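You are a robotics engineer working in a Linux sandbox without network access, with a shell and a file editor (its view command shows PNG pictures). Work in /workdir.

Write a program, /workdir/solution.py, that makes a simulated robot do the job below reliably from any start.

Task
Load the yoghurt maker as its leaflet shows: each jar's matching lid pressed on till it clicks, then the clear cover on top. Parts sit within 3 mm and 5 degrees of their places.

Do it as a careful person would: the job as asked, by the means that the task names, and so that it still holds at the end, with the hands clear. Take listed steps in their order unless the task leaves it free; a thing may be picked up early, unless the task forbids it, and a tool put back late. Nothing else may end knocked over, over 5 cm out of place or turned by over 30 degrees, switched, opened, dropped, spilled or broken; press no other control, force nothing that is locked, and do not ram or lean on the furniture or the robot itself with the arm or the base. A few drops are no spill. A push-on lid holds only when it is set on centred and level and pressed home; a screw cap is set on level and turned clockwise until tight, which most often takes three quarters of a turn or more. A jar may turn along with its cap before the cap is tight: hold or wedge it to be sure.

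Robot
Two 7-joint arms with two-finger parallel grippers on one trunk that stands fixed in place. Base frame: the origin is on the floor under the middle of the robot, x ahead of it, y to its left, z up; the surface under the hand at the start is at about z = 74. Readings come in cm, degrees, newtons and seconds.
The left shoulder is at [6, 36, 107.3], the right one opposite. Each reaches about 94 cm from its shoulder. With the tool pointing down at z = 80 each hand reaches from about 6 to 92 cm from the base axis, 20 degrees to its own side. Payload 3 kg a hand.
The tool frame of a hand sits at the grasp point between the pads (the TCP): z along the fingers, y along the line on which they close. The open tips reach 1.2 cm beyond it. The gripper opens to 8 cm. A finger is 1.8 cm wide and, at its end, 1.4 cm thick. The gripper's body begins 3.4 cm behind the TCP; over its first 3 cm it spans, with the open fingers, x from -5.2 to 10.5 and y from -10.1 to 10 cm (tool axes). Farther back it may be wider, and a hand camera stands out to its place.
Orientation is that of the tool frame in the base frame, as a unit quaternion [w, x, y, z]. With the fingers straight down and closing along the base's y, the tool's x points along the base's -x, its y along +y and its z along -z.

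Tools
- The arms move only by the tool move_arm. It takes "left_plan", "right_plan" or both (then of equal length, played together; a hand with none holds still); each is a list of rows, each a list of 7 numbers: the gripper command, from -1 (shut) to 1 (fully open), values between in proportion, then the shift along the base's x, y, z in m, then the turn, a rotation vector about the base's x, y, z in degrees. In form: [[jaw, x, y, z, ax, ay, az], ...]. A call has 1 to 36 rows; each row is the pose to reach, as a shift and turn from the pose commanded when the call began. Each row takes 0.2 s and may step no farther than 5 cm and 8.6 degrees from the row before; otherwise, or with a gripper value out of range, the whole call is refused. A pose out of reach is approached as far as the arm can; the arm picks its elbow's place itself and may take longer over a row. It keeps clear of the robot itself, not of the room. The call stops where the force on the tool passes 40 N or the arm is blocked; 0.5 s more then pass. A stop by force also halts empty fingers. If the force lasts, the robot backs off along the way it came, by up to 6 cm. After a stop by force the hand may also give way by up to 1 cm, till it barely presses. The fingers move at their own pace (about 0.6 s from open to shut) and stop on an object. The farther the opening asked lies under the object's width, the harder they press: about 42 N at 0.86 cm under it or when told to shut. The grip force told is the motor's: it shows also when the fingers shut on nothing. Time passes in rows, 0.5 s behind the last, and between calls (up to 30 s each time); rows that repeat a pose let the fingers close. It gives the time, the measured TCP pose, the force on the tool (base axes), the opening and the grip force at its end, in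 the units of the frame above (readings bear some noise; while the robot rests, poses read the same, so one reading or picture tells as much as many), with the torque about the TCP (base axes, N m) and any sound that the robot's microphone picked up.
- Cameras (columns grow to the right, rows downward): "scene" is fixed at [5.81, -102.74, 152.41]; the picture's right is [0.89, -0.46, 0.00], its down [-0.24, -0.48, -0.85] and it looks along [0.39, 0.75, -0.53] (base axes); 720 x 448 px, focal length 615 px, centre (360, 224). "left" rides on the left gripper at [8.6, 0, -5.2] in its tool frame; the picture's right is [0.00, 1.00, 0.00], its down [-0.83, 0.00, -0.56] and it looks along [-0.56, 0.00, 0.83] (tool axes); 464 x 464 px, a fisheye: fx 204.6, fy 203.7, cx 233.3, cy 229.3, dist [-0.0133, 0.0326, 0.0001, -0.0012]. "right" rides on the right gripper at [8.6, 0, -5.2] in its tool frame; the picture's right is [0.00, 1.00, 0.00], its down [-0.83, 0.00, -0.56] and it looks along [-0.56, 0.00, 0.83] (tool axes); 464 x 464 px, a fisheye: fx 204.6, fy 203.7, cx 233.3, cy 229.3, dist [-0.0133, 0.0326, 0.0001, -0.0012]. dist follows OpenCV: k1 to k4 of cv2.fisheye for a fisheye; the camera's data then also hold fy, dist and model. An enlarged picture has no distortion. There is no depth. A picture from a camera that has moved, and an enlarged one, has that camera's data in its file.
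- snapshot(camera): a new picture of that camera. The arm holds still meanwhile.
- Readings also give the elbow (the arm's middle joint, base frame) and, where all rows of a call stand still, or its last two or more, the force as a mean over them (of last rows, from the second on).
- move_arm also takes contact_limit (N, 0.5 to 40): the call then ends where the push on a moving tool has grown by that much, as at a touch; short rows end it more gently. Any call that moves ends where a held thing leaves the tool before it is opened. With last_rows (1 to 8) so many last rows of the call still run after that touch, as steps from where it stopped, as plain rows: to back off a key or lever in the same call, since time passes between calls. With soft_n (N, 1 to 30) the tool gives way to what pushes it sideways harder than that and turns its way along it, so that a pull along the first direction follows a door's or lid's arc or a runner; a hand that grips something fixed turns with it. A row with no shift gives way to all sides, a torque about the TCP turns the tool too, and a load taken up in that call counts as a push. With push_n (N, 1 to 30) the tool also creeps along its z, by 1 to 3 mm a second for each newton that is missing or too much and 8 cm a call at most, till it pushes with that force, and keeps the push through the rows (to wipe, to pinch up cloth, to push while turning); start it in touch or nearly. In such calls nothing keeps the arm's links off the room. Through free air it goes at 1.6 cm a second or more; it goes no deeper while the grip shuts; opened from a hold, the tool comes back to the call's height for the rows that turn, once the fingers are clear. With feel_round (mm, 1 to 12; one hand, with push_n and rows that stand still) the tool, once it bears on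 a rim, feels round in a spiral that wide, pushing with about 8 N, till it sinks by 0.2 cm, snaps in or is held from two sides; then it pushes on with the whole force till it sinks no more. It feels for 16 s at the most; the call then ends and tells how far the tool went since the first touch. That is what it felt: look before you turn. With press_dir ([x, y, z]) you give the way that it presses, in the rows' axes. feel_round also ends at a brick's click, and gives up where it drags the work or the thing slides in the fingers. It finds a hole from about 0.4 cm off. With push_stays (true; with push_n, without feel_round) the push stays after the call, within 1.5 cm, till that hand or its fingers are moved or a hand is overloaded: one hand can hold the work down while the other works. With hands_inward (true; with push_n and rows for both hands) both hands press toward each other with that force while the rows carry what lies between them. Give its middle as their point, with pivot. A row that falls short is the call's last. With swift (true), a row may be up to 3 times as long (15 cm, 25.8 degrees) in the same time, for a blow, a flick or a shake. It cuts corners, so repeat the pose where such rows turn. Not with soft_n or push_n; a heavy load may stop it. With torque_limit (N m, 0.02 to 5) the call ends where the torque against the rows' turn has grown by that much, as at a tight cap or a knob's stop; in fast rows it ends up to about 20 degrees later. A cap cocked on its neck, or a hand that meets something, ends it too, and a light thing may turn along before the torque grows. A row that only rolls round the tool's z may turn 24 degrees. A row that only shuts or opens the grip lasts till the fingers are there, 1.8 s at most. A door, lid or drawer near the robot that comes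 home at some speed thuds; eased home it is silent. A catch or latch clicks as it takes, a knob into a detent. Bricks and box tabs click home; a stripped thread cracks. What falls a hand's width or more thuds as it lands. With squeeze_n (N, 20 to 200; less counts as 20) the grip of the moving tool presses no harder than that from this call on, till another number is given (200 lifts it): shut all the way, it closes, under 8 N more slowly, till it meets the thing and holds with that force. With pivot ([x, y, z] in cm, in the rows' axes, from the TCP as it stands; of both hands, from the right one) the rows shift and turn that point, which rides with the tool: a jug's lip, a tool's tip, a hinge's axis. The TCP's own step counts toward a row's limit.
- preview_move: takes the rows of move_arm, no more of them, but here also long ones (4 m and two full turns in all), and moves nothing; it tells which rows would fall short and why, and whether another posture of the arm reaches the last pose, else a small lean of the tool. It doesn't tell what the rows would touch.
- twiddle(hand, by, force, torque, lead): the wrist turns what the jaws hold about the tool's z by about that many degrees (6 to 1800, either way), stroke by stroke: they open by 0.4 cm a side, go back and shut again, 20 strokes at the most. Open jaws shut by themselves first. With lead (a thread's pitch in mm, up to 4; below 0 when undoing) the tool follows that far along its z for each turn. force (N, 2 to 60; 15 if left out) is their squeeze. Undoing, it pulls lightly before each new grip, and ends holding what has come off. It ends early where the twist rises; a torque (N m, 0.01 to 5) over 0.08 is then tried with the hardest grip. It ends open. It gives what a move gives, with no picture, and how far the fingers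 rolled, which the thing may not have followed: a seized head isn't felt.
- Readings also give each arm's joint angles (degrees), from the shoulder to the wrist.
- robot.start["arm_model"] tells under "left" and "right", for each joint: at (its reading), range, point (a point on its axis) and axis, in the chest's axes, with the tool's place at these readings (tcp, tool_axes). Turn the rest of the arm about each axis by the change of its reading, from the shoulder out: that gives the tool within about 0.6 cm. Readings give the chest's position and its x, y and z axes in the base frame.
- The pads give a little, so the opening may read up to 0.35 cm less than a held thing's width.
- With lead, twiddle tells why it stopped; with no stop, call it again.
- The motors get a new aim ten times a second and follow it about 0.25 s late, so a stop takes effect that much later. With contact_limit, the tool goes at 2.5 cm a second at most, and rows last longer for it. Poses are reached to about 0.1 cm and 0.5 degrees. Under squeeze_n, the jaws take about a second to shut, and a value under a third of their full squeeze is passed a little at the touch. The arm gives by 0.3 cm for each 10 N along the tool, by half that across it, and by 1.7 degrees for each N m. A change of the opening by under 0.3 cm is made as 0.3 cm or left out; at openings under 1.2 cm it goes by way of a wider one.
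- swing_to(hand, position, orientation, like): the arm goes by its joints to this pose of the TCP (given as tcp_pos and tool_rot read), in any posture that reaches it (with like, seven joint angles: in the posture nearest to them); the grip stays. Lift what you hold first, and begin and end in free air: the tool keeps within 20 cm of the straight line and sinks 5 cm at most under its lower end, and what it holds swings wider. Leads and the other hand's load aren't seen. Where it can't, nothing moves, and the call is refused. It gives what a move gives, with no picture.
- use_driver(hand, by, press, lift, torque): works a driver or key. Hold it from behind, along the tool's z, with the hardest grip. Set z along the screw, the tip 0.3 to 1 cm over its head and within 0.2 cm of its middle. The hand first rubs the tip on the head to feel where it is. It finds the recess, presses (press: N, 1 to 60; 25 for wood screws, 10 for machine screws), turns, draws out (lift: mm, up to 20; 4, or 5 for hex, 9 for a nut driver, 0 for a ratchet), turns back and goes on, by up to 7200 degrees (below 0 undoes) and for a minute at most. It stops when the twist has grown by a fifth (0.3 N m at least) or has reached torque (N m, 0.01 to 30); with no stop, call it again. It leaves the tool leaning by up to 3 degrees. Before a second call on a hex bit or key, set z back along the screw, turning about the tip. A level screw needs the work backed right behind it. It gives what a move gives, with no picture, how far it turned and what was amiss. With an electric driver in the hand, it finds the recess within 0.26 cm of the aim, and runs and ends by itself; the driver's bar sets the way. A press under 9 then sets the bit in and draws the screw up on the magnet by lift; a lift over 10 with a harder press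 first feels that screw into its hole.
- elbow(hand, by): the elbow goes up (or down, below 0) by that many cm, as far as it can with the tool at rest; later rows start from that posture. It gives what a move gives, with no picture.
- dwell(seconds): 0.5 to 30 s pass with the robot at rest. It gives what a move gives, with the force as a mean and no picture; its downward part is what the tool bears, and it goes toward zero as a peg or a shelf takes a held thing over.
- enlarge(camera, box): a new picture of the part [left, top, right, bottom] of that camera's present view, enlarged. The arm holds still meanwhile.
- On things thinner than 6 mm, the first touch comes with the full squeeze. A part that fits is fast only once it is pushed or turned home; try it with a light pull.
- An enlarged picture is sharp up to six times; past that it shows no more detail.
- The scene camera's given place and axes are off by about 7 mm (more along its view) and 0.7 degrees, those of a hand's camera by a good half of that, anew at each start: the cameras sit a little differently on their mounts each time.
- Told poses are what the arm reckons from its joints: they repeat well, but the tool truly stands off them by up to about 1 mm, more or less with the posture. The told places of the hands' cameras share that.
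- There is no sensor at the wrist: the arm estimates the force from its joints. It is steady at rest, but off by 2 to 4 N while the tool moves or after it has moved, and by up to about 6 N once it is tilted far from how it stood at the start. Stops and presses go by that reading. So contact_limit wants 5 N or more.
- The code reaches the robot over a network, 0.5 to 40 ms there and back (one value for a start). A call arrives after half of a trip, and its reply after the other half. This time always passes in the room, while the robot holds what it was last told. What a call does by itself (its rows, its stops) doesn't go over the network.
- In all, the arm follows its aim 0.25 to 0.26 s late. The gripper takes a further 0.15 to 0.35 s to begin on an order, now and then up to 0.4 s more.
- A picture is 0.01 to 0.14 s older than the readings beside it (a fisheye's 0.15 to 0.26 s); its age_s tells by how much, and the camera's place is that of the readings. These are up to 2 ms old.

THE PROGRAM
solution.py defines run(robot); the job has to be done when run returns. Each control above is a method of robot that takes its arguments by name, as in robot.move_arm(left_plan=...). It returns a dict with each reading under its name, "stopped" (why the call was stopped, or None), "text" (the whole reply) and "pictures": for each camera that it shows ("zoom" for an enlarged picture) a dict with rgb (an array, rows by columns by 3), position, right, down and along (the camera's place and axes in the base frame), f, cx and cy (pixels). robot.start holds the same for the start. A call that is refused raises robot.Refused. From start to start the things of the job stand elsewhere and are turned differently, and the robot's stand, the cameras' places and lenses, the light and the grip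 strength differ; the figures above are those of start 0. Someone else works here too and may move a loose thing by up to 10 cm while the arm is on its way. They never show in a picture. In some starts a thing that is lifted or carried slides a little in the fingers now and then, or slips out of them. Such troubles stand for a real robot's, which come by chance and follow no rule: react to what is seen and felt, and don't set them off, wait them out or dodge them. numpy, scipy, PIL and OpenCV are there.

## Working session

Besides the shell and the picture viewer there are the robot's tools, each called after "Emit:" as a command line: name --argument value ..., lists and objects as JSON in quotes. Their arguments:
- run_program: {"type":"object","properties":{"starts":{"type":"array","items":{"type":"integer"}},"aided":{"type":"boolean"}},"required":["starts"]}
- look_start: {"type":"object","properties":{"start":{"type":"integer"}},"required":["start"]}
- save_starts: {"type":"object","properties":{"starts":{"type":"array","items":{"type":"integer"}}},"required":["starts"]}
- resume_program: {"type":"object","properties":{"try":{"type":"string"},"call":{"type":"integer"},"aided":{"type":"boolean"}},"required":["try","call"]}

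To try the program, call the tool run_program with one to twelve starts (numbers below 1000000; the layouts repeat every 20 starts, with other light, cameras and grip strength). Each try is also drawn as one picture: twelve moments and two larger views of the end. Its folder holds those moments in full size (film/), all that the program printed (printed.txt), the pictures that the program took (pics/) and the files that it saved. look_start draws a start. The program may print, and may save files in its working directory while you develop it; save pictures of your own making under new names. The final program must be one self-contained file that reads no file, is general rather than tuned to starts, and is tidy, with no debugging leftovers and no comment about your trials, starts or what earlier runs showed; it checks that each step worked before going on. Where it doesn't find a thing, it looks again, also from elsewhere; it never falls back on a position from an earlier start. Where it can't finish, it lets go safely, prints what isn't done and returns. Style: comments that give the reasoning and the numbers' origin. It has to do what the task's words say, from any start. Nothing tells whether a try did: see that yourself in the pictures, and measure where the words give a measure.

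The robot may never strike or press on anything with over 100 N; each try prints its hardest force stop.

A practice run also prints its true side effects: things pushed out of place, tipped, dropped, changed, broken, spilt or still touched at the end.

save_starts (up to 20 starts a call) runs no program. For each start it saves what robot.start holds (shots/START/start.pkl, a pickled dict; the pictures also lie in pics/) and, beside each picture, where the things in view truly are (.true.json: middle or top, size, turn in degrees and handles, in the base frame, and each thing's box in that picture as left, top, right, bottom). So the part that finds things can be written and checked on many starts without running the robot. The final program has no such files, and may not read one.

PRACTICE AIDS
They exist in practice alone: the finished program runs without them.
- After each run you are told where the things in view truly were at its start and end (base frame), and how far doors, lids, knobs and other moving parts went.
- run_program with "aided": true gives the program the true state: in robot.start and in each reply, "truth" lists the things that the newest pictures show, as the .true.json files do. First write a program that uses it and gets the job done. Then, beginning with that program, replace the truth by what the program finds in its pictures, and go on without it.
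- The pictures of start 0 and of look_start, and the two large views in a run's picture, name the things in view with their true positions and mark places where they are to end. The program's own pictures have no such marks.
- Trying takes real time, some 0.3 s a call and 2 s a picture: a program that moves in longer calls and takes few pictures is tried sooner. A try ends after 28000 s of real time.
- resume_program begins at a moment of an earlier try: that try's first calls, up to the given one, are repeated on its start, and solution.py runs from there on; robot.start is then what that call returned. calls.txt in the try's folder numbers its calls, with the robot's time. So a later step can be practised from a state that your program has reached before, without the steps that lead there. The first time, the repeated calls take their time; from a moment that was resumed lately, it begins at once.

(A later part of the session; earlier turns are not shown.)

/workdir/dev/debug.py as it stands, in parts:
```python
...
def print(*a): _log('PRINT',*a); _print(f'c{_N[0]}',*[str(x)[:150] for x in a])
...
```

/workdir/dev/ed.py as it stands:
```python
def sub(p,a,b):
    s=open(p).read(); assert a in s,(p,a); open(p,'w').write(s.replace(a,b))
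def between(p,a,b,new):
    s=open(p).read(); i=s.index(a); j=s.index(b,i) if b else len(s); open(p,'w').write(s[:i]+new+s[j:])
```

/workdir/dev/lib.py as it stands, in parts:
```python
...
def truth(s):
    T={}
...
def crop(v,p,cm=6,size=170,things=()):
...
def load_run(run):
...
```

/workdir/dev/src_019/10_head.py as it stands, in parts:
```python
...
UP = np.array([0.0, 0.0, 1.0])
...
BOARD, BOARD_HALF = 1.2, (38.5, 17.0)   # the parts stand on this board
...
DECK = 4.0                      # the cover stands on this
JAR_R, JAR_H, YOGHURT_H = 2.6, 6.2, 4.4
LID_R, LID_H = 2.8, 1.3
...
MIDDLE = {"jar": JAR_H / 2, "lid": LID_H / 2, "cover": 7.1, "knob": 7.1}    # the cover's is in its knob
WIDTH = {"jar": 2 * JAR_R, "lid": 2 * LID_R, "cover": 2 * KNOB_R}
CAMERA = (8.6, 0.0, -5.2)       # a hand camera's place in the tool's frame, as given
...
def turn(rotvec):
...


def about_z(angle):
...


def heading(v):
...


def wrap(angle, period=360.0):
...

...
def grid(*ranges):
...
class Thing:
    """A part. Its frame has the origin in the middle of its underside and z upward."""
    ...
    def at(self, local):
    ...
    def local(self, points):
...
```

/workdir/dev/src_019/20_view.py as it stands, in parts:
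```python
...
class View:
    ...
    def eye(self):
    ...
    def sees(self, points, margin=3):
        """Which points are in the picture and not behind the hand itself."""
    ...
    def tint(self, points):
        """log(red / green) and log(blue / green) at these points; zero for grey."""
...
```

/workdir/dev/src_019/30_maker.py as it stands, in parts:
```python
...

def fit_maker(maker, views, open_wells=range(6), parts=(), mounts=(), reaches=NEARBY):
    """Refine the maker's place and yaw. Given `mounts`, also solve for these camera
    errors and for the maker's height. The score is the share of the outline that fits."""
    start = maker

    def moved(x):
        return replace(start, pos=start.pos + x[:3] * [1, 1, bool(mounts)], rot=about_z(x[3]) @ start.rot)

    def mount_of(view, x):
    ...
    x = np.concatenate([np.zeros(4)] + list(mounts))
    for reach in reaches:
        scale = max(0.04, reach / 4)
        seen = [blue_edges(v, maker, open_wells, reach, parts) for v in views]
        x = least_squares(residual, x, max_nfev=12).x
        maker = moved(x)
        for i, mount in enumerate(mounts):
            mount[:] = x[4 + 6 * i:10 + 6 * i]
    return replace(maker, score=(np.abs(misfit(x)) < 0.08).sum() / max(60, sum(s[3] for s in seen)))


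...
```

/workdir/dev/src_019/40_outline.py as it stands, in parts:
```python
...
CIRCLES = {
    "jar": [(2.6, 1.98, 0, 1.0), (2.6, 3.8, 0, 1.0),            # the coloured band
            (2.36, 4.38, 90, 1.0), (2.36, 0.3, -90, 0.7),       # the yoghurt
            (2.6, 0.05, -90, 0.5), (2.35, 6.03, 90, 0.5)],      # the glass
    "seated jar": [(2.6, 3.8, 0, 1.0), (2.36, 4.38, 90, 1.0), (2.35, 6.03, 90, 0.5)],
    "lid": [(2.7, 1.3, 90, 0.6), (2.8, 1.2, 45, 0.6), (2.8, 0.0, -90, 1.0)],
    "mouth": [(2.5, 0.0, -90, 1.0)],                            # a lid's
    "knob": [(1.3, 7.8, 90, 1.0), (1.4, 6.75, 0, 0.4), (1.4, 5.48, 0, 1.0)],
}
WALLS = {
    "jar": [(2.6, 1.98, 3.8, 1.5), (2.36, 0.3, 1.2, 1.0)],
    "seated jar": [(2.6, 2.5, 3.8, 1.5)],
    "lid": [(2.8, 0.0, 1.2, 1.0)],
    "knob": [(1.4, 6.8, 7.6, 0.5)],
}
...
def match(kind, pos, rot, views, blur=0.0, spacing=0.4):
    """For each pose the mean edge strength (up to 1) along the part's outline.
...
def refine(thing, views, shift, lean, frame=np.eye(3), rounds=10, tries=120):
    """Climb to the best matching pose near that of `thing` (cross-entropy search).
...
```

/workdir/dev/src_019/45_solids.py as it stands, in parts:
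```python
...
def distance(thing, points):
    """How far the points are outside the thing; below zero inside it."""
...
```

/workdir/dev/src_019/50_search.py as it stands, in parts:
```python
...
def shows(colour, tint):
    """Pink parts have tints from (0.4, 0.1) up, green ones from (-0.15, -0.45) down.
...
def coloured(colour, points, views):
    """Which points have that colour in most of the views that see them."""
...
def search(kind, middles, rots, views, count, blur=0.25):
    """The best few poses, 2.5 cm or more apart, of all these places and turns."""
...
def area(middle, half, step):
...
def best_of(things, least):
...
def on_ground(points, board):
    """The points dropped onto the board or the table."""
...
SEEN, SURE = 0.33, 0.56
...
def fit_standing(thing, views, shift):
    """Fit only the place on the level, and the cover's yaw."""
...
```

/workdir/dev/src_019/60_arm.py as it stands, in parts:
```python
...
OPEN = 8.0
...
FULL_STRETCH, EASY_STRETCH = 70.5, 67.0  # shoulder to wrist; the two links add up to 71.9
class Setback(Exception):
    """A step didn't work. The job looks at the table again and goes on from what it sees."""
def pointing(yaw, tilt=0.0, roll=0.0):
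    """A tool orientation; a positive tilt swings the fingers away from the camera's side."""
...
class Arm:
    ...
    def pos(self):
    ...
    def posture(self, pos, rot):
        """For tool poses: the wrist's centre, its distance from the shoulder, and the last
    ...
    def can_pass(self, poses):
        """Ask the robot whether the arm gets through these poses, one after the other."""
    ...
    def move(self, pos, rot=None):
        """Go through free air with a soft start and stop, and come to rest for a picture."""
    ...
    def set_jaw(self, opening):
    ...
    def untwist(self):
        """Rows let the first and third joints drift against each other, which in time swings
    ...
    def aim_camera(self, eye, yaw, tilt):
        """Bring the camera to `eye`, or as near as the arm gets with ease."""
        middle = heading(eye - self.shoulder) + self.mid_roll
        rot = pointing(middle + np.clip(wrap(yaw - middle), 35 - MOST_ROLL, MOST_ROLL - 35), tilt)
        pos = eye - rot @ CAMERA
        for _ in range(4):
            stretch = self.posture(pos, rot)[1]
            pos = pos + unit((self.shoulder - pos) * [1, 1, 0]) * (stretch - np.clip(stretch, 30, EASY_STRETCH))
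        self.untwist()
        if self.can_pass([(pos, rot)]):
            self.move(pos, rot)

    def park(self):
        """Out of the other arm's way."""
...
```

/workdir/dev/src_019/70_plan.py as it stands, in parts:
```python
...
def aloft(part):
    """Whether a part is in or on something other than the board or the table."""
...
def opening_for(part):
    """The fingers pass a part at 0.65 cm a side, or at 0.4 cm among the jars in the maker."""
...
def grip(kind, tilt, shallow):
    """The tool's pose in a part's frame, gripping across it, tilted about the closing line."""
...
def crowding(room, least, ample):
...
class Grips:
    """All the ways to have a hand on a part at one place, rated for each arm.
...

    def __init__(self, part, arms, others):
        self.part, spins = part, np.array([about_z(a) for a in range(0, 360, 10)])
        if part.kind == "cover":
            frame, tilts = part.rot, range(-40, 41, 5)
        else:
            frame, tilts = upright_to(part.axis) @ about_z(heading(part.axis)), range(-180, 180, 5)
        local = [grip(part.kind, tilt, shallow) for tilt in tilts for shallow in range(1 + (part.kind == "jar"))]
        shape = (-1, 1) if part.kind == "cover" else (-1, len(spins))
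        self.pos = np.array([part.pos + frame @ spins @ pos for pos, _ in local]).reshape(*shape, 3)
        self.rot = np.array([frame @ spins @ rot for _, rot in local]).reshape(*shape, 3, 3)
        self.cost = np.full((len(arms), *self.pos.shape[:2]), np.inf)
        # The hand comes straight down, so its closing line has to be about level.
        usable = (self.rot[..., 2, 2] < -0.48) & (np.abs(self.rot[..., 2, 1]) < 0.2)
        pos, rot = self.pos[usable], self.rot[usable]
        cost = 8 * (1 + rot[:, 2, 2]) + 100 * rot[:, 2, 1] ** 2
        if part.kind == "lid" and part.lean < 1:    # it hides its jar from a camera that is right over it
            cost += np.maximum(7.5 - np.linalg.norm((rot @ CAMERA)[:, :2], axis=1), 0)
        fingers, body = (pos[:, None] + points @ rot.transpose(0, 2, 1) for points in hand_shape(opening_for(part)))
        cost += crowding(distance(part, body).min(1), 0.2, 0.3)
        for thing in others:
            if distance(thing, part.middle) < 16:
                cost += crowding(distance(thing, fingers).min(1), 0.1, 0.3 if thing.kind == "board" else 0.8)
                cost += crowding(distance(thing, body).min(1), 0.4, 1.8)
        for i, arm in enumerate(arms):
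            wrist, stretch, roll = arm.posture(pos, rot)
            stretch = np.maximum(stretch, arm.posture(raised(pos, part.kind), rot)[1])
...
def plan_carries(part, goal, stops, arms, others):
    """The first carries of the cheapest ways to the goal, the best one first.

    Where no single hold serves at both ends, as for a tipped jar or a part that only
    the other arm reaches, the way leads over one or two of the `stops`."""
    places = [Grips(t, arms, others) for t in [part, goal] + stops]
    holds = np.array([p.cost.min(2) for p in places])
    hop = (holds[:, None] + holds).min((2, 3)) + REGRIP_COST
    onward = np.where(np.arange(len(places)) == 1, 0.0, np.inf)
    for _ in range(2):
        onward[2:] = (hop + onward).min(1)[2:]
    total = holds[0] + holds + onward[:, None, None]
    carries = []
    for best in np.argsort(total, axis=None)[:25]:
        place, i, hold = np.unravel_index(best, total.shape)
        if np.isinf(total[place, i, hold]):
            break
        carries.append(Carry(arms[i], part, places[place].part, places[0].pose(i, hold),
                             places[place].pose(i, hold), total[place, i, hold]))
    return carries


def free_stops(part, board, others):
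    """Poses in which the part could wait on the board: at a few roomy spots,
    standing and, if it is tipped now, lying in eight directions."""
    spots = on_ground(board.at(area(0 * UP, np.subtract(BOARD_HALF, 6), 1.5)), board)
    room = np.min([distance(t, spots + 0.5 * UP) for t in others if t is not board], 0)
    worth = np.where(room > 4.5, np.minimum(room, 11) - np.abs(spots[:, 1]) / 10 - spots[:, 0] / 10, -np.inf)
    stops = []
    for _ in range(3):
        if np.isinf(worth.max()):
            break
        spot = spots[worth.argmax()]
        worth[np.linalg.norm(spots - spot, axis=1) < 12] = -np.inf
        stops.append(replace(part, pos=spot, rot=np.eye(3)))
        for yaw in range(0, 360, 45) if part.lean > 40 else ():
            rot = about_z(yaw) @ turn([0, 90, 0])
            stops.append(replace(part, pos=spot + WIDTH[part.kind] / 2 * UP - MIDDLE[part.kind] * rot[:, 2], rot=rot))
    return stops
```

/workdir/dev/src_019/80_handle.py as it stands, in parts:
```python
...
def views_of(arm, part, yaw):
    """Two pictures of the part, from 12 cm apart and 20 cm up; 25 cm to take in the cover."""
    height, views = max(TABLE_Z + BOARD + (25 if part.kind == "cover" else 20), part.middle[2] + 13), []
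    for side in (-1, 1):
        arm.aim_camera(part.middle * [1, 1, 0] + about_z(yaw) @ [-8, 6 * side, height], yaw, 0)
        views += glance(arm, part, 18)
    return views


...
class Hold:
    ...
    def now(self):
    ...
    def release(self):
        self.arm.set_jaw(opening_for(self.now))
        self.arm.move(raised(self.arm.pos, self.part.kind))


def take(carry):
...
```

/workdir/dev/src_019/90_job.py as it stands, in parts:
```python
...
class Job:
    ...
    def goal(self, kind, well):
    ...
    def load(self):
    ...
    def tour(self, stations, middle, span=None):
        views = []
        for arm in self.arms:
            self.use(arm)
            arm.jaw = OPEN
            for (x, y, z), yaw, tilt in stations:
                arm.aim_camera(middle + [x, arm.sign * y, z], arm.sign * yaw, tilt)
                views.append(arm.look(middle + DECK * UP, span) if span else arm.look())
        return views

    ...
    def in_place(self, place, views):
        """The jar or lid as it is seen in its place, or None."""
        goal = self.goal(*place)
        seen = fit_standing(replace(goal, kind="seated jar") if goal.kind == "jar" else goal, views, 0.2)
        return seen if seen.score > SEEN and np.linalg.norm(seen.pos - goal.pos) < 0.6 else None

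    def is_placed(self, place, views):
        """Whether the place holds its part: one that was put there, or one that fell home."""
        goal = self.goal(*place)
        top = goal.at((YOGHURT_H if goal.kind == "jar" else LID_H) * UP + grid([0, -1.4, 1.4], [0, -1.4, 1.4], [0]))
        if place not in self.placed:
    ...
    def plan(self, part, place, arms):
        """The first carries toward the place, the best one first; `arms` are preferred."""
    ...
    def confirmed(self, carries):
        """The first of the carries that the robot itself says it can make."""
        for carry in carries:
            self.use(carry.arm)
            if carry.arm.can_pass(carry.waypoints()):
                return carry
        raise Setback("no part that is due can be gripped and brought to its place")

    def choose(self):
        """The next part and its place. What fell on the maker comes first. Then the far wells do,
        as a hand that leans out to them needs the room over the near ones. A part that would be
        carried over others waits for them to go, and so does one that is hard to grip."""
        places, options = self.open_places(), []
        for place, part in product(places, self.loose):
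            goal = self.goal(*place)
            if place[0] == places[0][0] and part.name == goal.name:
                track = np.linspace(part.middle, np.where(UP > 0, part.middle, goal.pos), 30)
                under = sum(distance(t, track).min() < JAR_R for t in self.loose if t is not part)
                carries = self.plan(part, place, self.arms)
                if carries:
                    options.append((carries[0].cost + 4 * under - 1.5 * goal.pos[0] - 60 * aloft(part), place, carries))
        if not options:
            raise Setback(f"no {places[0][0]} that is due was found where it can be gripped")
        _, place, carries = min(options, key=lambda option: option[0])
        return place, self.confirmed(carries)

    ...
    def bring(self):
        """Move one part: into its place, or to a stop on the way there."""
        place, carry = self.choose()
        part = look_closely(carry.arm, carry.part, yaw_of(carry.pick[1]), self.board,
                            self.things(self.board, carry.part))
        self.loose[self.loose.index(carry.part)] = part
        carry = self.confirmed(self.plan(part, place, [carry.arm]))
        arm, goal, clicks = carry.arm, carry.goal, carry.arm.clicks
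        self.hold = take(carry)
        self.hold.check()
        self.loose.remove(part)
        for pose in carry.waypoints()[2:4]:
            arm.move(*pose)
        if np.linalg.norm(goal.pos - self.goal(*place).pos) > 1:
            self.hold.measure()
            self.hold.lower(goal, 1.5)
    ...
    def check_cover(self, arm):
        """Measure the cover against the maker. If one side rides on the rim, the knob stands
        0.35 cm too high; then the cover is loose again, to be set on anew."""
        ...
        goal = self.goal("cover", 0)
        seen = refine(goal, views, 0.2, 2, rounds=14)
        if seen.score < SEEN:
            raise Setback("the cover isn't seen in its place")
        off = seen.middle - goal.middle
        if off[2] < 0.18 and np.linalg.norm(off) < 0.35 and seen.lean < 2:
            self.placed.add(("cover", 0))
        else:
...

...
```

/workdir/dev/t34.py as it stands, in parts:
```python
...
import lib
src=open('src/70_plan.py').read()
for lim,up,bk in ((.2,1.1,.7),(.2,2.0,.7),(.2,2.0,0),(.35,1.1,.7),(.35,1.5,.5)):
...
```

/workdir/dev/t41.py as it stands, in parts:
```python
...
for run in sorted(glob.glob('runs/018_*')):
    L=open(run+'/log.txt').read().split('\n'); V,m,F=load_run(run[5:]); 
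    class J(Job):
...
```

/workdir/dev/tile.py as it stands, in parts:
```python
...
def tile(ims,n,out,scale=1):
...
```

```bash
cd /workdir && cat > dev/e50.py <<'E'
from ed import *
sub('src/30_maker.py',"max(60, sum(s[3] for s in seen))","max(30, sum(s[3] for s in seen))")
sub('src/70_plan.py','''        if part.kind == "lid" and part.lean < 1:    # it hides its jar from a camera that is right over it
            cost += np.maximum(7.5 - np.linalg.norm((rot @ CAMERA)[:, :2], axis=1), 0)
''','''        if aimed:           # the part hides its place from a camera that is right over it
            cost += crowding(np.linalg.norm((rot @ CAMERA)[:, :2], axis=1), 0 if part.kind == "cover" else 6, 8.4)
''')
sub('src/70_plan.py','def __init__(self, part, arms, others):','def __init__(self, part, arms, others, aimed):')
sub('src/70_plan.py','[Grips(t, arms, others) for t in','[Grips(t, arms, others, t is goal) for t in')
sub('src/70_plan.py','the way leads over one or two of the `stops`','the way leads over up to three of the `stops`')
sub('src/70_plan.py','''    for _ in range(2):
        onward[2:]''','''    for _ in range(3):
        onward[2:]''')
between('src/70_plan.py','def free_stops',None,'''def free_stops(part, board, others):
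    """Poses in which the part could wait at a few roomy spots on the board: standing and,
    if it is tipped that far now, lying in eight directions or upside down."""
    ways = [(0, 0, MIDDLE[part.kind]), (0, 180, MIDDLE[part.kind])]
    ways += [(yaw, 90, WIDTH[part.kind] / 2) for yaw in range(0, 360, 45)]
    spots = on_ground(board.at(area(0 * UP, np.subtract(BOARD_HALF, 6), 1.5)), board)
    room = np.min([distance(t, spots + 0.5 * UP) for t in others if t is not board], 0)
    worth = np.where(room > 4.5, np.minimum(room, 11) - np.abs(spots[:, 1]) / 10 - spots[:, 0] / 10, -np.inf)
    stops = []
    for _ in range(3):
        if np.isinf(worth.max()):
            break
        spot = spots[worth.argmax()]
        worth[np.linalg.norm(spots - spot, axis=1) < 12] = -np.inf
        for yaw, lean, height in ways:
            rot = about_z(yaw) @ turn([0, lean, 0])
            if lean < part.lean + 50:
                stops.append(replace(part, pos=spot + height * UP - MIDDLE[part.kind] * rot[:, 2], rot=rot))
    return stops
''')
sub('src/80_handle.py','''        self.arm.set_jaw(opening_for(self.now))
''','''        self.arm.set_jaw(opening_for(self.now))
        if self.now.lean > 40:      # it may roll; let it come to rest between the fingers
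            self.arm.robot.dwell(seconds=3)
''')
sub('src/90_job.py','''        goal = self.goal(*place)
        seen = fit_standing(replace(goal, kind="seated jar") if goal.kind == "jar" else goal, views, 0.2)
        return seen if seen.score > SEEN and np.linalg.norm(seen.pos - goal.pos) < 0.6 else None
''','''        goal, least = self.goal(*place), SEEN
        seen = fit_standing(replace(self.goal("jar", place[1]), kind="seated jar"), views, 0.2)
        if goal.kind == "lid":      # an open jar looks a little like one, so it has to fit better
            least, seen = max(least, seen.score), fit_standing(goal, views, 0.2)
        return seen if seen.score > least and np.linalg.norm(seen.pos - goal.pos) < 0.6 else None
''')
sub('src/90_job.py','''        goal = self.goal(*place)
        top = goal.at((YOGHURT_H if goal.kind == "jar" else LID_H) * UP + grid([0, -1.4, 1.4], [0, -1.4, 1.4], [0]))
        if place not in self.placed:
            return self.in_place(place, views) and coloured(goal.colour, top, views)[0]
        if goal.kind == "jar":      # what lies on it may hide it; it is gone only if the maker shows instead
            return np.mean([shows("blue", view.tint(top)) & view.sees(top) for view in views]) < 0.25
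        return place[1] in self.clicked or self.in_place(place, views)
''','''        goal = self.goal(*place)
        top = goal.at((YOGHURT_H if goal.kind == "jar" else LID_H) * UP + grid([0, -1.4, 1.4], [0, -1.4, 1.4], [0]))
        if goal.kind == "jar" and place in self.placed:     # it may be hidden; it is gone only if the maker shows
            return np.mean([shows("blue", view.tint(top)) & view.sees(top) for view in views]) < 0.25
        if goal.kind == "lid" and place[1] in self.clicked:
            return True
        return self.in_place(place, views) and coloured(goal.colour, top, views)[0]
''')
sub('src/90_job.py','''                return carry
        raise Setback("no part''','''                return carry
        for carry in carries[:1]:
            carry.arm.mishaps += [Thing("tool", *carry.pick), Thing("tool", *carry.put)]
        raise Setback("no part''')
sub('src/90_job.py','''        """The next part and its place. What fell on the maker comes first. Then the far wells do,
        as a hand that leans out to them needs the room over the near ones. A part that would be
        carried over others waits for them to go, and so does one that is hard to grip."""''',
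'''        """The next part and its place. What fell on the maker comes first, and a lid that could roll
        away. Then the far wells do, as a hand that leans out to them needs the room over the near ones.
        A part that would be carried over others waits for them to go, and so does one that is hard to grip."""''')
sub('src/90_job.py','''                carries = self.plan(part, place, self.arms)
                if carries:
                    options.append((carries[0].cost + 4 * under - 1.5 * goal.pos[0] - 60 * aloft(part), place, carries))''',
'''                urgent = aloft(part) or (part.kind == "lid" and abs(part.lean - 90) < 50)
                carries = self.plan(part, place, self.arms)
                if carries:
                    options.append((carries[0].cost + 4 * under - 1.5 * goal.pos[0] - 60 * urgent, place, carries))''')
sub('src/90_job.py','''        carry = self.confirmed(self.plan(part, place, [carry.arm]))
''','''        carries = self.plan(part, place, [carry.arm])
        if not carries:     # as it really lies, it has to wait for more room
            return
        carry = self.confirmed(carries)
''')
sub('src/90_job.py','''        seen = refine(goal, views, 0.2, 2, rounds=14)
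        if seen.score < SEEN:
''','''        level = fit_standing(goal, views, 0.15)
        seen = best_of([level, refine(level, views, 0.06, 0.5), refine(goal, views, 0.2, 2, rounds=14)], SEEN)
        if not seen:
''')
E
cd dev && cd .. && PYTHONPATH=dev python3 dev/e50.py && cat > dev/t42.py <<'E'
# cover check: seated against riding hypotheses; maker score when the guess is wrong
from lib import *
import re
for run in sorted(glob.glob('runs/019_*'))+['runs/016_start6']:
    L=open(run+'/log.txt').read().split('\n'); V,m,F=load_run(run[5:])
    for i,l in enumerate(L):
        if '  refine <cover' in l and 'fit_maker' in L[i-1]:
            p=int(l.split()[1][1:]); views=V[p-2:p]; g=re.search(r'\[(.*)\] lean \S+ yaw (\S+)',L[i-1])
            mk=Thing('maker',np.array(g[1].split(),float),about_z(float(g[2]))); goal=Thing('cover',mk.at(DECK*UP),mk.rot)
            level=fit_standing(goal,views,.15); a=refine(level,views,.06,.5); b=refine(goal,views,.2,2,rounds=14)
            f=lambda t:f'{t.score:.2f} l{t.lean:.1f} {t.middle-goal.middle}'
            rid=[]
            for ax,h in((0,7.5),(1,11.2)):
                for s in(-1,1):
                    rid.append(refine(replace(goal,pos=goal.pos+.35*UP,rot=goal.rot@turn(s*np.eye(3)[ax]*np.degrees(.35/h))),views,[.2,.2,0],[0,0,1],rounds=7,tries=64).score)
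            print(run[-3:],f(level),'|',f(a),'|',f(b),'| riding',np.round(rid,2))
E
timeout 500 python3 dev/t42.py
```

```text
101 0.36 l0.0 [-0.16  0.07  0.  ] | 0.47 l1.0 [-0.12  0.07 -0.15] | 0.48 l1.3 [-0.11  0.07 -0.2 ] | riding [0.24 0.32 0.25 0.23]
102 0.46 l0.0 [0.01 0.08 0.  ] | 0.50 l0.8 [-0.    0.05 -0.15] | 0.51 l1.0 [-0.    0.04 -0.19] | riding [0.25 0.29 0.31 0.29]
103 0.47 l0.0 [0.07 0.11 0.  ] | 0.48 l0.4 [ 0.06  0.1  -0.02] | 0.48 l0.8 [ 0.06  0.07 -0.05] | riding [0.32 0.33 0.33 0.34]
104 0.38 l0.0 [-0.2  -0.05  0.  ] | 0.38 l0.2 [-0.16 -0.04 -0.03] | 0.41 l3.0 [-0.08 -0.04 -0.02] | riding [0.21 0.33 0.35 0.34]
104 0.47 l0.0 [ 0.03 -0.02  0.  ] | 0.51 l0.7 [ 0.02 -0.06 -0.09] | 0.52 l0.9 [ 0.01 -0.06 -0.11] | riding [0.25 0.3  0.28 0.29]
105 0.42 l0.0 [0.03 0.08 0.  ] | 0.46 l0.9 [-0.01  0.07 -0.1 ] | 0.47 l1.2 [-0.02  0.07 -0.12] | riding [0.27 0.33 0.3  0.29]
107 0.49 l0.0 [-0.07  0.06  0.  ] | 0.54 l0.8 [-0.12  0.04 -0.1 ] | 0.54 l1.0 [-0.12  0.03 -0.13] | riding [0.25 0.3  0.32 0.28]
109 0.44 l0.0 [0.06 0.08 0.  ] | 0.47 l0.7 [ 0.04  0.06 -0.08] | 0.48 l0.9 [ 0.03  0.06 -0.1 ] | riding [0.29 0.33 0.31 0.3 ]
111 0.42 l0.0 [0.04 0.   0.  ] | 0.48 l1.0 [-0.    0.02 -0.1 ] | 0.48 l1.5 [-0.04 -0.   -0.13] | riding [0.27 0.34 0.31 0.3 ]
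112 0.49 l0.0 [0.01 0.04 0.  ] | 0.53 l0.7 [-0.02  0.04 -0.1 ] | 0.54 l1.1 [-0.05  0.03 -0.12] | riding [0.26 0.33 0.33 0.31]
113 0.41 l0.0 [0.06 0.05 0.  ] | 0.44 l0.7 [ 0.05  0.04 -0.11] | 0.46 l1.0 [ 0.08  0.02 -0.25] | riding [0.25 0.3  0.32 0.29]
114 0.48 l0.0 [0.02 0.07 0.  ] | 0.51 l0.7 [-0.01  0.05 -0.07] | 0.51 l0.9 [-0.01  0.04 -0.08] | riding [0.28 0.36 0.31 0.29]
118 0.41 l0.0 [-0.03  0.02  0.  ] | 0.43 l0.6 [-0.06  0.01 -0.04] | 0.43 l0.9 [-0.07  0.01 -0.04] | riding [0.23 0.3  0.32 0.32]
rt6 0.33 l0.0 [-0.38 -0.1   0.  ] | 0.33 l0.2 [-0.38 -0.11  0.01] | 0.34 l2.6 [-0.23 -0.05 -0.04] | riding [0.23 0.27 0.3  0.29]
rt6 0.49 l0.0 [-0.06 -0.06  0.  ] | 0.55 l0.6 [-0.07 -0.08 -0.1 ] | 0.55 l0.8 [-0.07 -0.09 -0.13] | riding [0.24 0.3  0.23 0.32]
```

```bash
cd /workdir && grep "refine <cover" -B1 runs/016_start6/log.txt | sed -n 1,30p | grep -A1 fit_maker | cut -c1-140; grep "TRUTH clear cover\|TRUTH yoghurt maker" runs/016_start6/log.txt | tail -12| cut -c1-100; cat > dev/t43.py <<'E'
from lib import *
import re
ims=[]
for run,c in (('019_start104','c439'),('016_start6','c478'),('019_start107','c466')):
    L=open('runs/'+run+'/log.txt').read().split('\n'); V,m,F=load_run(run)
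    l=[l for l in L if l.startswith(c) and 'fit_maker' in l][0]
    p=int(l.split()[1][1:]); views=V[p-2:p]; g=re.search(r'\[(.*)\] lean \S+ yaw (\S+)',l)
    mk=Thing('maker',np.array(g[1].split(),float),about_z(float(g[2]))); goal=Thing('cover',mk.at(DECK*UP),mk.rot)
    ims+=[crop(v,goal.pos+2*UP,15,600,[goal]) for v in views]
tile(ims[::2]+ims[1::2],3,'dev/a.png')
E
timeout 100 python3 dev/t43.py
```

```text
c478 p117 t612 fit_maker <maker [76.34 10.95 75.21] lean 0.0 yaw -76.7 s0.87>
c478 p117 t612   refine <cover [75.77 10.8  79.19] lean 2.9 yaw -76.7 s0.35> [76.11 10.88 86.28]
--
c508 p124 t645 fit_maker <maker [76.35 11.   75.21] lean 0.0 yaw -76.5 s0.81>
c508 p124 t645   refine <cover [76.38 10.91 79.08] lean 0.8 yaw -76.9 s0.57> [76.28 10.91 86.18]
c218 p56 t280   TRUTH yoghurt maker [76.30, 11.00, 77.50] -77.00 0
c463 p113 t594   TRUTH clear cover [82.60, -14.40, 79.10] -76.00 0
c464 p113 t595   TRUTH clear cover [82.70, -14.50, 90.60] -77.00 0
c465 p113 t598   TRUTH clear cover [76.50, 11.20, 90.60] -77.00 1
c468 p115 t599   TRUTH clear cover [76.30, 11.00, 90.60] -76.00 0
c469 p115 t601   TRUTH clear cover [76.30, 11.00, 84.80] -76.00 0
c470 p115 t605   TRUTH clear cover [76.40, 11.00, 83.10] -76.00 0
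c493 p120 t629   TRUTH clear cover [76.40, 10.90, 83.10] -77.00 0
c494 p120 t631   TRUTH clear cover [76.30, 10.90, 90.80] -77.00 1
c495 p120 t632   TRUTH clear cover [76.30, 10.90, 90.90] -77.00 1
c498 p122 t633   TRUTH clear cover [76.40, 11.00, 90.90] -77.00 0
c499 p122 t635   TRUTH clear cover [76.30, 10.90, 84.80] -77.00 0
```

View /workdir/dev/a.png

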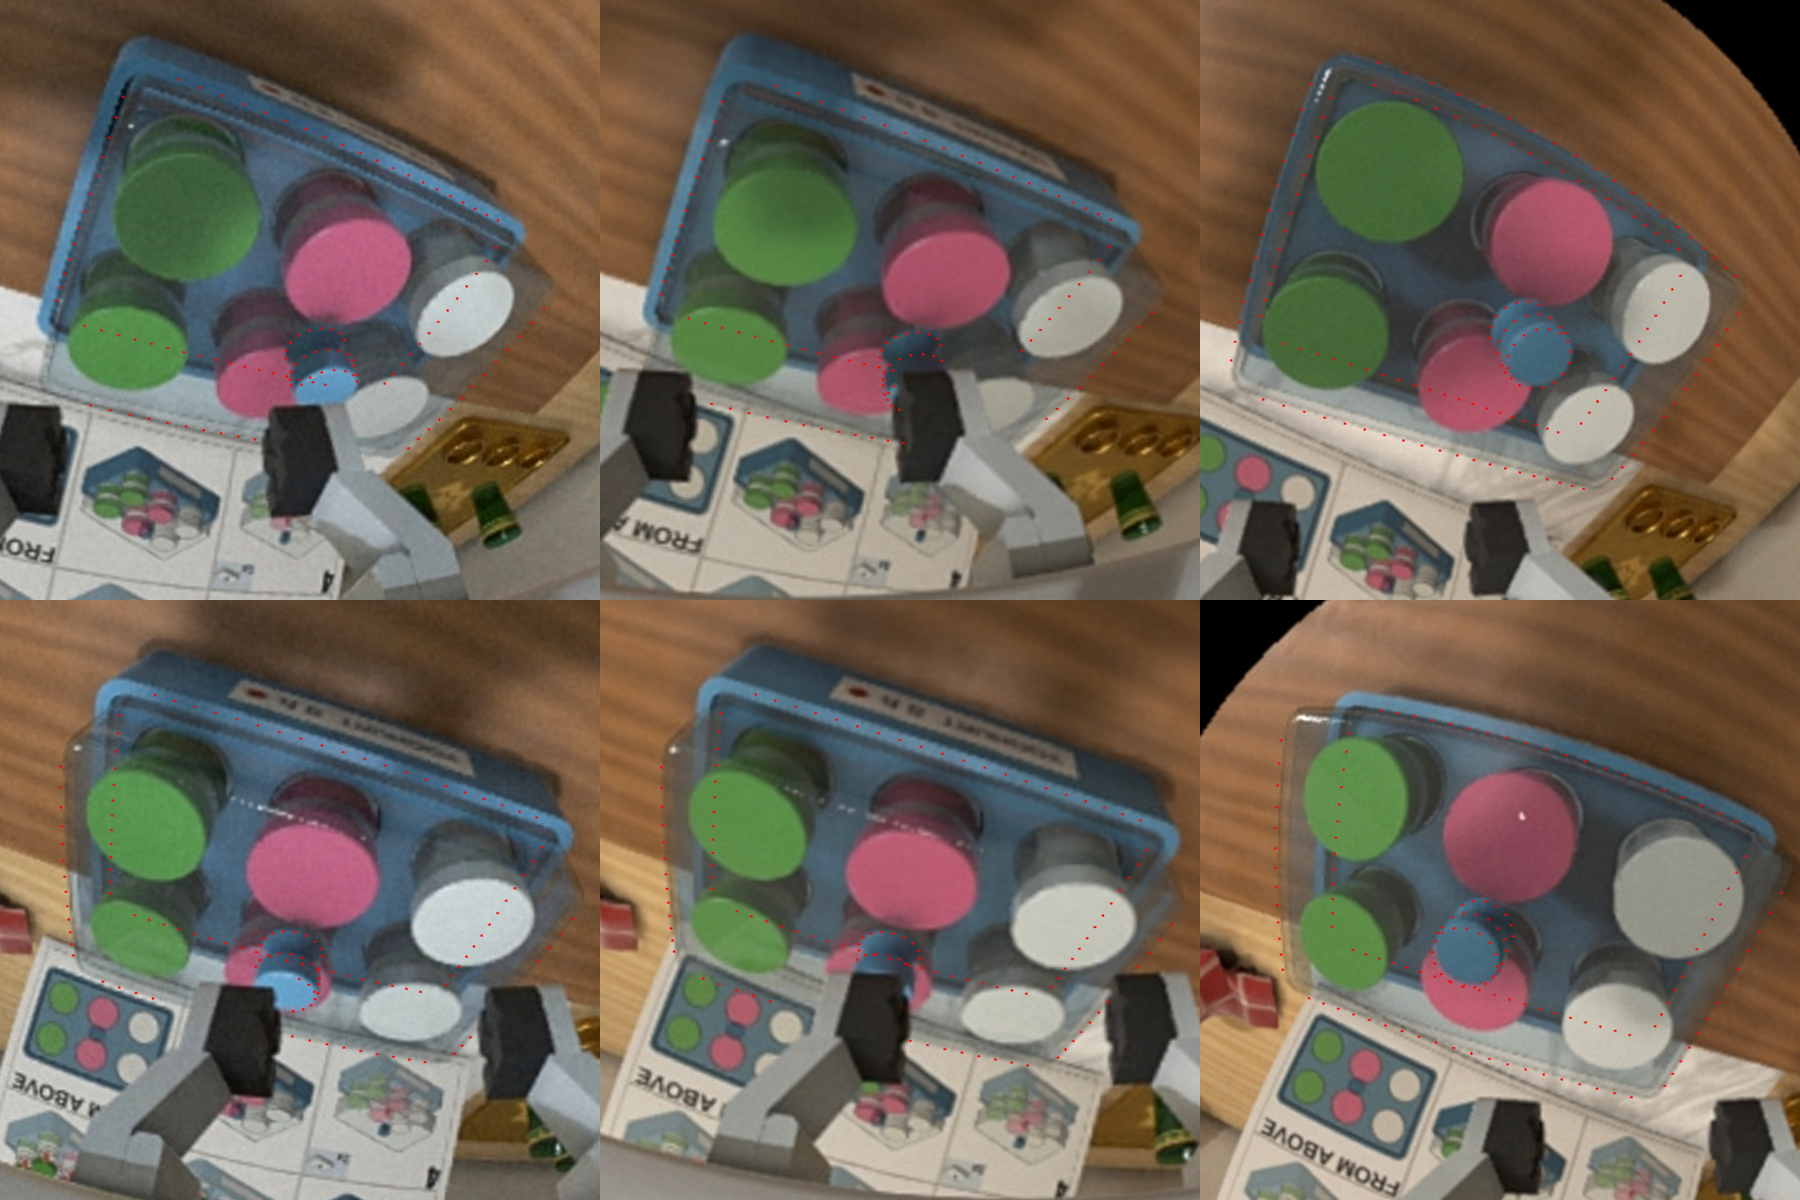

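```bash
cd /workdir && python3 - <<'E'
import re,glob,numpy as np,collections
R=collections.defaultdict(list)
for f in sorted(glob.glob('runs/019*/log.txt')+glob.glob('runs/016*/log.txt')):
    for l in open(f):
        w=l.split()
        if len(w)<4: continue
        v=[np.array(x.split(),float) for x in re.findall(r'\[([-\d. ]*)\]',l)]
        if w[3]=='confirmed': pick=v[0]; 
        if w[3]=='look_closely': z0=v[0][2]; lean=float(w[w.index('lean')+1])
        if w[3]=='lower' and abs(z0-75.2)<.01 and lean<.1: R[[k for k in('jar','lid','cover') if k in l][0]].append(v[1][2]-pick[2])
for k,x in R.items(): print(k,len(x),np.percentile(x,[0,10,50,90,100]).round(2))
E
grep -h "fit_maker" runs/019*/log.txt runs/016*/log.txt | awk '{print $8, $9}' | grep -o "75\.[0-9]*" | uniq | tr '\n' ' '; python3 -c "
import json;print([t for t in json.load(open('shots/0/pics/000_scene.true.json'))['things'] if 'cover' in t['name'] or 'maker' in t['name'] or 'board' in t['name']])"
```

```text
jar 131 [2.1  2.14 2.2  2.25 2.3 ]
lid 132 [7.27 7.37 7.44 7.49 8.21]
cover 24 [3.94 3.96 4.   4.07 4.32]
75.22 75.29 75.24 75.29 75.22 75.29 75.25 75.2 75.25 75.26 75.21 75.2 75.16 75.26 75.2 75.3 75.22 75.25 75.23 75.21 75.26 75.23 [{'name': 'yoghurt maker', 'centre': [68.9, -8.8, 77.5], 'size': [24.0, 16.6, 4.7], 'yaw': -102.0, 'tilt': 0, 'foot_top_z': [75.2, 79.9], 'box': [368, 203, 474, 289]}, {'name': 'clear cover', 'centre': [63.4, -34.4, 79.1], 'size': [22.4, 15.0, 7.8], 'yaw': -102.0, 'tilt': 0, 'foot_top_z': [75.2, 83.0], 'box': [408, 267, 532, 378]}, {'name': 'long wooden board', 'centre': [62.0, -7.3, 74.6], 'size': [77.0, 34.0, 1.2], 'yaw': -102.0, 'tilt': 0, 'foot_top_z': [74.0, 75.2], 'box': [283, 171, 544, 407]}]
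```

```bash
cd /workdir && grep -h -B1 "look_closely <cover" runs/019*/log.txt | grep refine | cut -c1-140; cat > dev/t44.py <<'E'
# which knob heights fit the held-cover pictures (pose from the grip)
from lib import *
import re
D=[]
for run in sorted(glob.glob('runs/019_*')):
    L=open(run+'/log.txt').read().split('\n'); V,m,F=load_run(run[5:])
    for i,l in enumerate(L):
        if 'look_closely <cover' in l and ' 75.2 ]' in l:
            p=int(l.split()[1][1:]); g=re.search(r'\[(.*)\] lean \S+ yaw (\S+)',l); t=Thing('cover',np.array(g[1].split(),float),about_z(float(g[2])))
            D.append((t,V[p-2:p+1]))
base=list(CIRCLES['knob']); WALLS['x']=[]
for k in range(3):
    print(base[k])
    for dr in(-.1,-.05,0,.05,.1):
        row=[]
        for dz in np.arange(-.3,.21,.05):
            CIRCLES['x']=[(base[k][0]+dr,base[k][1]+dz,*base[k][2:])]; row.append(np.mean([match('x',t.pos[None],t.rot[None],v)[0] for t,v in D]))
        print(f'{dr:5.2f}',np.array(row))
E
timeout 300 python3 dev/t44.py
```

```text
c416 p96 t603   refine <cover [ 76.11 -18.96  75.07] lean 0.7 yaw 99.4 s0.73> [ 76.05 -19.02  82.17]
c412 p95 t600   refine <cover [ 73.4  -19.73  75.26] lean 0.2 yaw 101.8 s0.71> [ 73.39 -19.75  82.36]
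c473 p108 t716   refine <cover [ 71.   -23.6   75.19] lean 0.4 yaw 94.3 s0.77> [ 70.94 -23.6   82.29]
c416 p96 t581   refine <cover [ 77.46 -13.56  75.21] lean 0.5 yaw 98.1 s0.72> [ 77.42 -13.59  82.31]
c449 p103 t626   refine <cover [73.82 12.47 79.17] lean 1.1 yaw -82.3 s0.55> [73.67 12.48 86.27]
c486 p112 t663   refine <cover [ 57.63 -31.08  75.09] lean 0.5 yaw 83.6 s0.66> [ 57.58 -31.1   82.19]
c443 p100 t641   refine <cover [ 69.96 -30.28  75.21] lean 0.4 yaw 85.3 s0.73> [ 69.9  -30.29  82.31]
c545 p129 t786   refine <cover [ 61.69 -35.92  75.15] lean 0.2 yaw 85.7 s0.67> [ 61.68 -35.94  82.25]
c468 p111 t652   refine <cover [ 72.47 -29.77  75.08] lean 0.3 yaw 87.1 s0.66> [ 72.44 -29.78  82.18]
c510 p117 t769   refine <cover [ 62.32 -27.97  75.16] lean 0.4 yaw 77.9 s0.70> [ 62.28 -27.99  82.26]
c492 p113 t673   refine <cover [ 58.96 -18.7   75.09] lean 0.4 yaw 91.4 s0.64> [ 58.95 -18.75  82.18]
c562 p129 t768   refine <cover [ 65.27 -17.49  75.19] lean 0.4 yaw 93.6 s0.72> [ 65.24 -17.53  82.29]
c516 p117 t755   refine <cover [ 58.89 -15.22  75.17] lean 0.2 yaw 97.2 s0.71> [ 58.87 -15.22  82.27]
(1.3, 7.8, 90, 1.0)
-0.10 [0.29 0.29 0.31 0.34 0.39 0.43 0.45 0.45 0.44 0.41 0.38]
-0.05 [0.41 0.42 0.44 0.47 0.51 0.54 0.54 0.52 0.48 0.44 0.4 ]
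 0.00 [0.52 0.56 0.59 0.61 0.62 0.62 0.6  0.56 0.51 0.46 0.41]
 0.05 [0.58 0.64 0.69 0.71 0.69 0.66 0.61 0.56 0.5  0.45 0.4 ]
 0.10 [0.61 0.67 0.71 0.73 0.7  0.64 0.58 0.52 0.47 0.42 0.37]
(1.4, 6.75, 0, 0.4)
-0.10 [0.21 0.24 0.25 0.26 0.25 0.23 0.2  0.19 0.19 0.19 0.2 ]
-0.05 [0.17 0.19 0.21 0.23 0.25 0.25 0.23 0.2  0.19 0.18 0.18]
 0.00 [0.17 0.17 0.18 0.2  0.22 0.25 0.25 0.23 0.22 0.2  0.19]
 0.05 [0.17 0.16 0.16 0.16 0.17 0.19 0.22 0.22 0.21 0.2  0.18]
 0.10 [0.21 0.2  0.19 0.18 0.18 0.18 0.2  0.22 0.22 0.22 0.21]
(1.4, 5.48, 0, 1.0)
-0.10 [0.8  0.8  0.78 0.74 0.69 0.63 0.56 0.5  0.44 0.39 0.34]
-0.05 [0.78 0.81 0.83 0.82 0.8  0.76 0.71 0.65 0.59 0.53 0.47]
 0.00 [0.69 0.74 0.78 0.81 0.83 0.82 0.8  0.76 0.71 0.65 0.6 ]
 0.05 [0.55 0.61 0.67 0.72 0.77 0.79 0.8  0.79 0.77 0.73 0.69]
 0.10 [0.41 0.46 0.52 0.57 0.63 0.67 0.7  0.71 0.71 0.7  0.68]
```

```bash
cd /workdir && cat > dev/e51.py <<'E'
from ed import *
sub('src/40_outline.py','"knob": [(1.3, 7.8, 90, 1.0), (1.4, 6.75, 0, 0.4), (1.4, 5.48, 0, 1.0)]','"knob": [(1.38, 7.67, 90, 1.0), (1.38, 6.7, 0, 0.4), (1.4, 5.4, 0, 1.0)]')
sub('src/60_arm.py','''        self.untwist()
        if self.can_pass([(pos, rot)]):
            self.move(pos, rot)
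''','''        self.untwist()
        self.jaw = OPEN
        if self.can_pass([(pos, rot)]):
            self.move(pos, rot)
''')
sub('src/90_job.py','''            arm.jaw = OPEN
''','')
sub('src/80_handle.py','''        arm.aim_camera(part.middle * [1, 1, 0] + about_z(yaw) @ [-8, 6 * side, height], yaw, 0)
''','''        eye, rot = part.middle * [1, 1, 0] + about_z(yaw) @ [-8, 6 * side, height], pointing(yaw)
        short = arm.posture(eye - rot @ CAMERA, rot)[1] - EASY_STRETCH
        arm.aim_camera(eye, yaw, np.clip(3 * short, 0, 20))     # leaning out by 3 degrees gains 1 cm of reach
''')
E
PYTHONPATH=dev python3 dev/e51.py && timeout 500 python3 dev/t42.py; cat dev/t11.py
```

```text
101 0.44 l0.0 [-0.1   0.05  0.  ] | 0.51 l0.7 [-0.06  0.09 -0.12] | 0.51 l0.6 [-0.04  0.1  -0.15] | riding [0.24 0.35 0.27 0.27]
102 0.47 l0.0 [0.01 0.05 0.  ] | 0.51 l0.5 [ 0.03  0.05 -0.1 ] | 0.51 l0.7 [ 0.03  0.05 -0.13] | riding [0.26 0.3  0.33 0.32]
103 0.50 l0.0 [0.06 0.11 0.  ] | 0.51 l0.5 [ 0.05  0.1  -0.02] | 0.51 l0.6 [ 0.05  0.09 -0.02] | riding [0.32 0.36 0.35 0.35]
104 0.36 l0.0 [ 0.08  0.05 -0.  ] | 0.41 l0.9 [ 0.12  0.07 -0.07] | 0.42 l1.4 [ 0.07  0.05 -0.02] | riding [0.23 0.37 0.37 0.35]
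104 0.48 l0.0 [ 0.05 -0.06  0.  ] | 0.51 l0.5 [ 0.04 -0.08 -0.07] | 0.51 l0.6 [ 0.04 -0.09 -0.09] | riding [0.26 0.3  0.29 0.3 ]
105 0.46 l0.0 [0.04 0.06 0.  ] | 0.48 l0.5 [ 0.03  0.06 -0.07] | 0.48 l0.6 [ 0.03  0.07 -0.09] | riding [0.28 0.35 0.32 0.32]
107 0.52 l0.0 [-0.08  0.03  0.  ] | 0.56 l0.5 [-0.08  0.04 -0.08] | 0.56 l0.6 [-0.09  0.04 -0.1 ] | riding [0.26 0.31 0.33 0.31]
109 0.47 l0.0 [0.07 0.06 0.  ] | 0.48 l0.3 [ 0.07  0.07 -0.04] | 0.48 l0.4 [ 0.08  0.07 -0.05] | riding [0.31 0.35 0.33 0.32]
111 0.43 l0.0 [ 0.04 -0.    0.  ] | 0.48 l0.8 [ 0.01 -0.01 -0.09] | 0.48 l1.0 [ 0.01 -0.   -0.11] | riding [0.26 0.36 0.33 0.33]
112 0.53 l0.0 [-0.01  0.03  0.  ] | 0.57 l0.5 [ 0.    0.04 -0.08] | 0.57 l0.5 [ 0.01  0.04 -0.09] | riding [0.28 0.35 0.36 0.33]
113 0.44 l0.0 [0.07 0.02 0.  ] | 0.47 l0.4 [ 0.09  0.04 -0.08] | 0.47 l0.5 [ 0.1   0.06 -0.11] | riding [0.26 0.3  0.34 0.32]
114 0.51 l0.0 [0.03 0.06 0.  ] | 0.53 l0.5 [ 0.03  0.04 -0.04] | 0.53 l0.6 [ 0.04  0.05 -0.06] | riding [0.31 0.36 0.34 0.32]
118 0.42 l0.0 [-0.03  0.    0.  ] | 0.43 l0.4 [-0.04 -0.01 -0.03] | 0.43 l0.6 [-0.05 -0.01 -0.03] | riding [0.28 0.31 0.32 0.34]
rt6 0.31 l0.0 [-0.34 -0.09  0.  ] | 0.32 l0.4 [-0.35 -0.09  0.03] | 0.31 l0.3 [-0.02  0.05 -0.07] | riding [0.24 0.26 0.3  0.29]
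rt6 0.51 l0.0 [-0.04 -0.1   0.  ] | 0.54 l0.3 [-0.03 -0.12 -0.08] | 0.54 l0.4 [-0.03 -0.12 -0.09] | riding [0.25 0.29 0.3  0.33]
from lib import *
class Rb: start=pickle.load(open('shots/0/start.pkl','rb'))
R=dict(Rb.start); arms=[Arm(Rb,h,R) for h in HANDS]; O=pickle.load(open('dev/odd.pkl','rb')); C=pickle.load(open('dev/cal2.pkl','rb'))
print(arms[0].wrist_back,arms[0].wrist_aside,arms[0].posture(arms[0].pos,arms[0].rot),arms[1].posture(arms[1].pos,arms[1].rot))
def eul(r): y,p,_=Rotation.from_matrix(r@DOWN).as_euler('ZYX',degrees=True); return f'{y:.0f}/{-p:.0f}'
for s in eval(sys.argv[1]):
    T=truth(s); g=lambda n:[t for t in T if t['name']==n]
    mk=Thing('maker',np.array([*g('yoghurt maker')[0]['centre'][:2],75.2]),about_z(g('yoghurt maker')[0]['yaw']))
    c=g('clear cover')[0]; cv=Thing('cover',np.array([*c['centre'][:2],75.2]),about_z(c['yaw']))
    b=Thing('board',cv.at([-26,-7.3,-1.2]),cv.rot); lf=Thing(*C[s][1][2]) if s in C else Thing('leaflet',b.at([10,29,6]),b.rot@turn([58,0,0]))
    parts=[cv]
    for t in T:
        if 'jar' in t['name']:
            k=t['name'][-3:]; p=Thing(k,np.array([*t['centre'][:2],75.2]),np.eye(3),t['name'].split()[0])
            if t['tilt']>5:
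                if k=='jar': p=Thing('jar',*O[s])
                else: r=b.rot@turn([0,t['tilt'],0]); p=replace(p,rot=r,pos=t['centre']-.65*r[:,2])
            parts.append(p)
    want=['white','white','pink','pink','green','green']; o=[]; t0=time.time(); done=set()
    for kind in('jar','lid','cover'):
        goals=[Thing(kind,well_floor(mk,w)+UP*(LID_SEAT+.1)*(kind=='lid'),np.eye(3),want[w]) for w in range(6)] if kind!='cover' else [Thing(kind,mk.at([0,0,DECK]),mk.rot)]
        goals.sort(key=lambda g:-g.pos[0])
        while goals and len(o)<7:
            opts=sorted([(p.lean>40,i,p) for i,g_ in enumerate(goals) for p in parts if p.name==g_.name and p not in done],key=lambda x:x[:2])
            _,i,p=opts[0]; oth=[mk,b,lf]+[q for q in parts if q is not p]
            cs=plan_carries(p,goals[i],[],arms,oth)
            if kind=='cover': cs=sorted(cs+plan_carries(p,replace(goals[i],rot=about_z(180)@mk.rot),[],arms,oth),key=lambda c:c.cost)
            elif not cs or cs[0].cost>16: cs=plan_carries(p,goals[i],free_stops(p,b,oth),arms,oth)
            if not cs: o.append(p.name+' NONE'); goals.pop(i); continue
            c=cs[0]
            if kind=='cover': c.goal=goals[i]
            parts.remove(p); parts.append(c.goal)
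            if c.cost>8 or kind=='cover': o.append(f"{p.name[0]}{kind[0].upper()}:{c.arm.side[0]} {eul(c.pick[1])}>{eul(c.put[1])} c{c.cost:.0f}"+('' if c.goal is goals[i] else f' STOP{c.goal.lean:.0f}'))
            if c.goal is goals[i]: done.add(goals.pop(i))
    print(s,f'{time.time()-t0:.0f}s',' | '.join(o))
```

```bash
cd /workdir && cat > dev/e52.py <<'E'
from ed import *
sub('src/90_job.py','''        level = fit_standing(goal, views, 0.15)
        seen = best_of([level, refine(level, views, 0.06, 0.5), refine(goal, views, 0.2, 2, rounds=14)], SEEN)
''','''        seen = best_of([refine(goal, views, doubt, 10 * doubt, rounds=14) for doubt in (0.08, 0.2)], SEEN)
''')
sub('src/90_job.py','off[2] < 0.18','off[2] < 0.14')
E
PYTHONPATH=dev python3 dev/e52.py; cat > dev/t45.py <<'E'
from lib import *
for s in range(20):
    T=truth(s); b=[t for t in T if 'board' in t['name']]
    c=[t for t in T if 'cover' in t['name']][0]
    B=Thing('board',np.array(b[0]['centre']),about_z(b[0]['yaw'])) if b else Thing('board',Thing('c',np.array(c['centre']),about_z(c['yaw'])).at([-26,-7,0]),about_z(c['yaw']))
    o=[]
    for t in T:
        if 'board' in t['name']: continue
        q=B.local(np.array(t['centre'])); n=t['name'].split(); n=n[0][0]+n[-1][0].upper()
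        o.append(f"{n}{q[0]:.0f},{q[1]:.0f}"+(f"@{wrap(t['yaw']-heading(B.rot[:,0])):.0f}" if n in('yM','cC') or t['tilt']>40 else '')+(f"t{t['tilt']}" if t['tilt']>3 else ''))
    print(s,B.pos[:2].round(),round(heading(B.rot[:,0])),' '.join(o))
E
timeout 100 python3 dev/t45.py
```

```text
0 [62. -7.] -102 yM0,7@0 wJ-37,-5 wJ-20,15 pJ-27,-2 pJ-18,-0 gJ-27,13 gJ-26,-16 cC26,7@0 wL8,-8 wL-15,-13 pL22,-12 pL-2,-9 gL34,-15 gL-5,-17
1 [65.  6.] -81 yM-0,7@0 wJ-35,18 wJ-19,17 pJ-34,-7 pJ-19,7 gJ-27,14 gJ-23,-10 cC26,7@0 wL15,-9 wL-15,-15 pL23,-9 pL-3,-16 gL37,-13 gL6,-6Traceback (most recent call last):
  File "/workdir/dev/t45.py", line 10, in <module>
    o.append(f"{n}{q[0]:.0f},{q[1]:.0f}"+(f"@{wrap(t['yaw']-heading(B.rot[:,0])):.0f}" if n in('yM','cC') or t['tilt']>40 else '')+(f"t{t['tilt']}" if t['tilt']>3 else ''))
                                                                                                             ~^^^^^^^^
KeyError: 'tilt'
```

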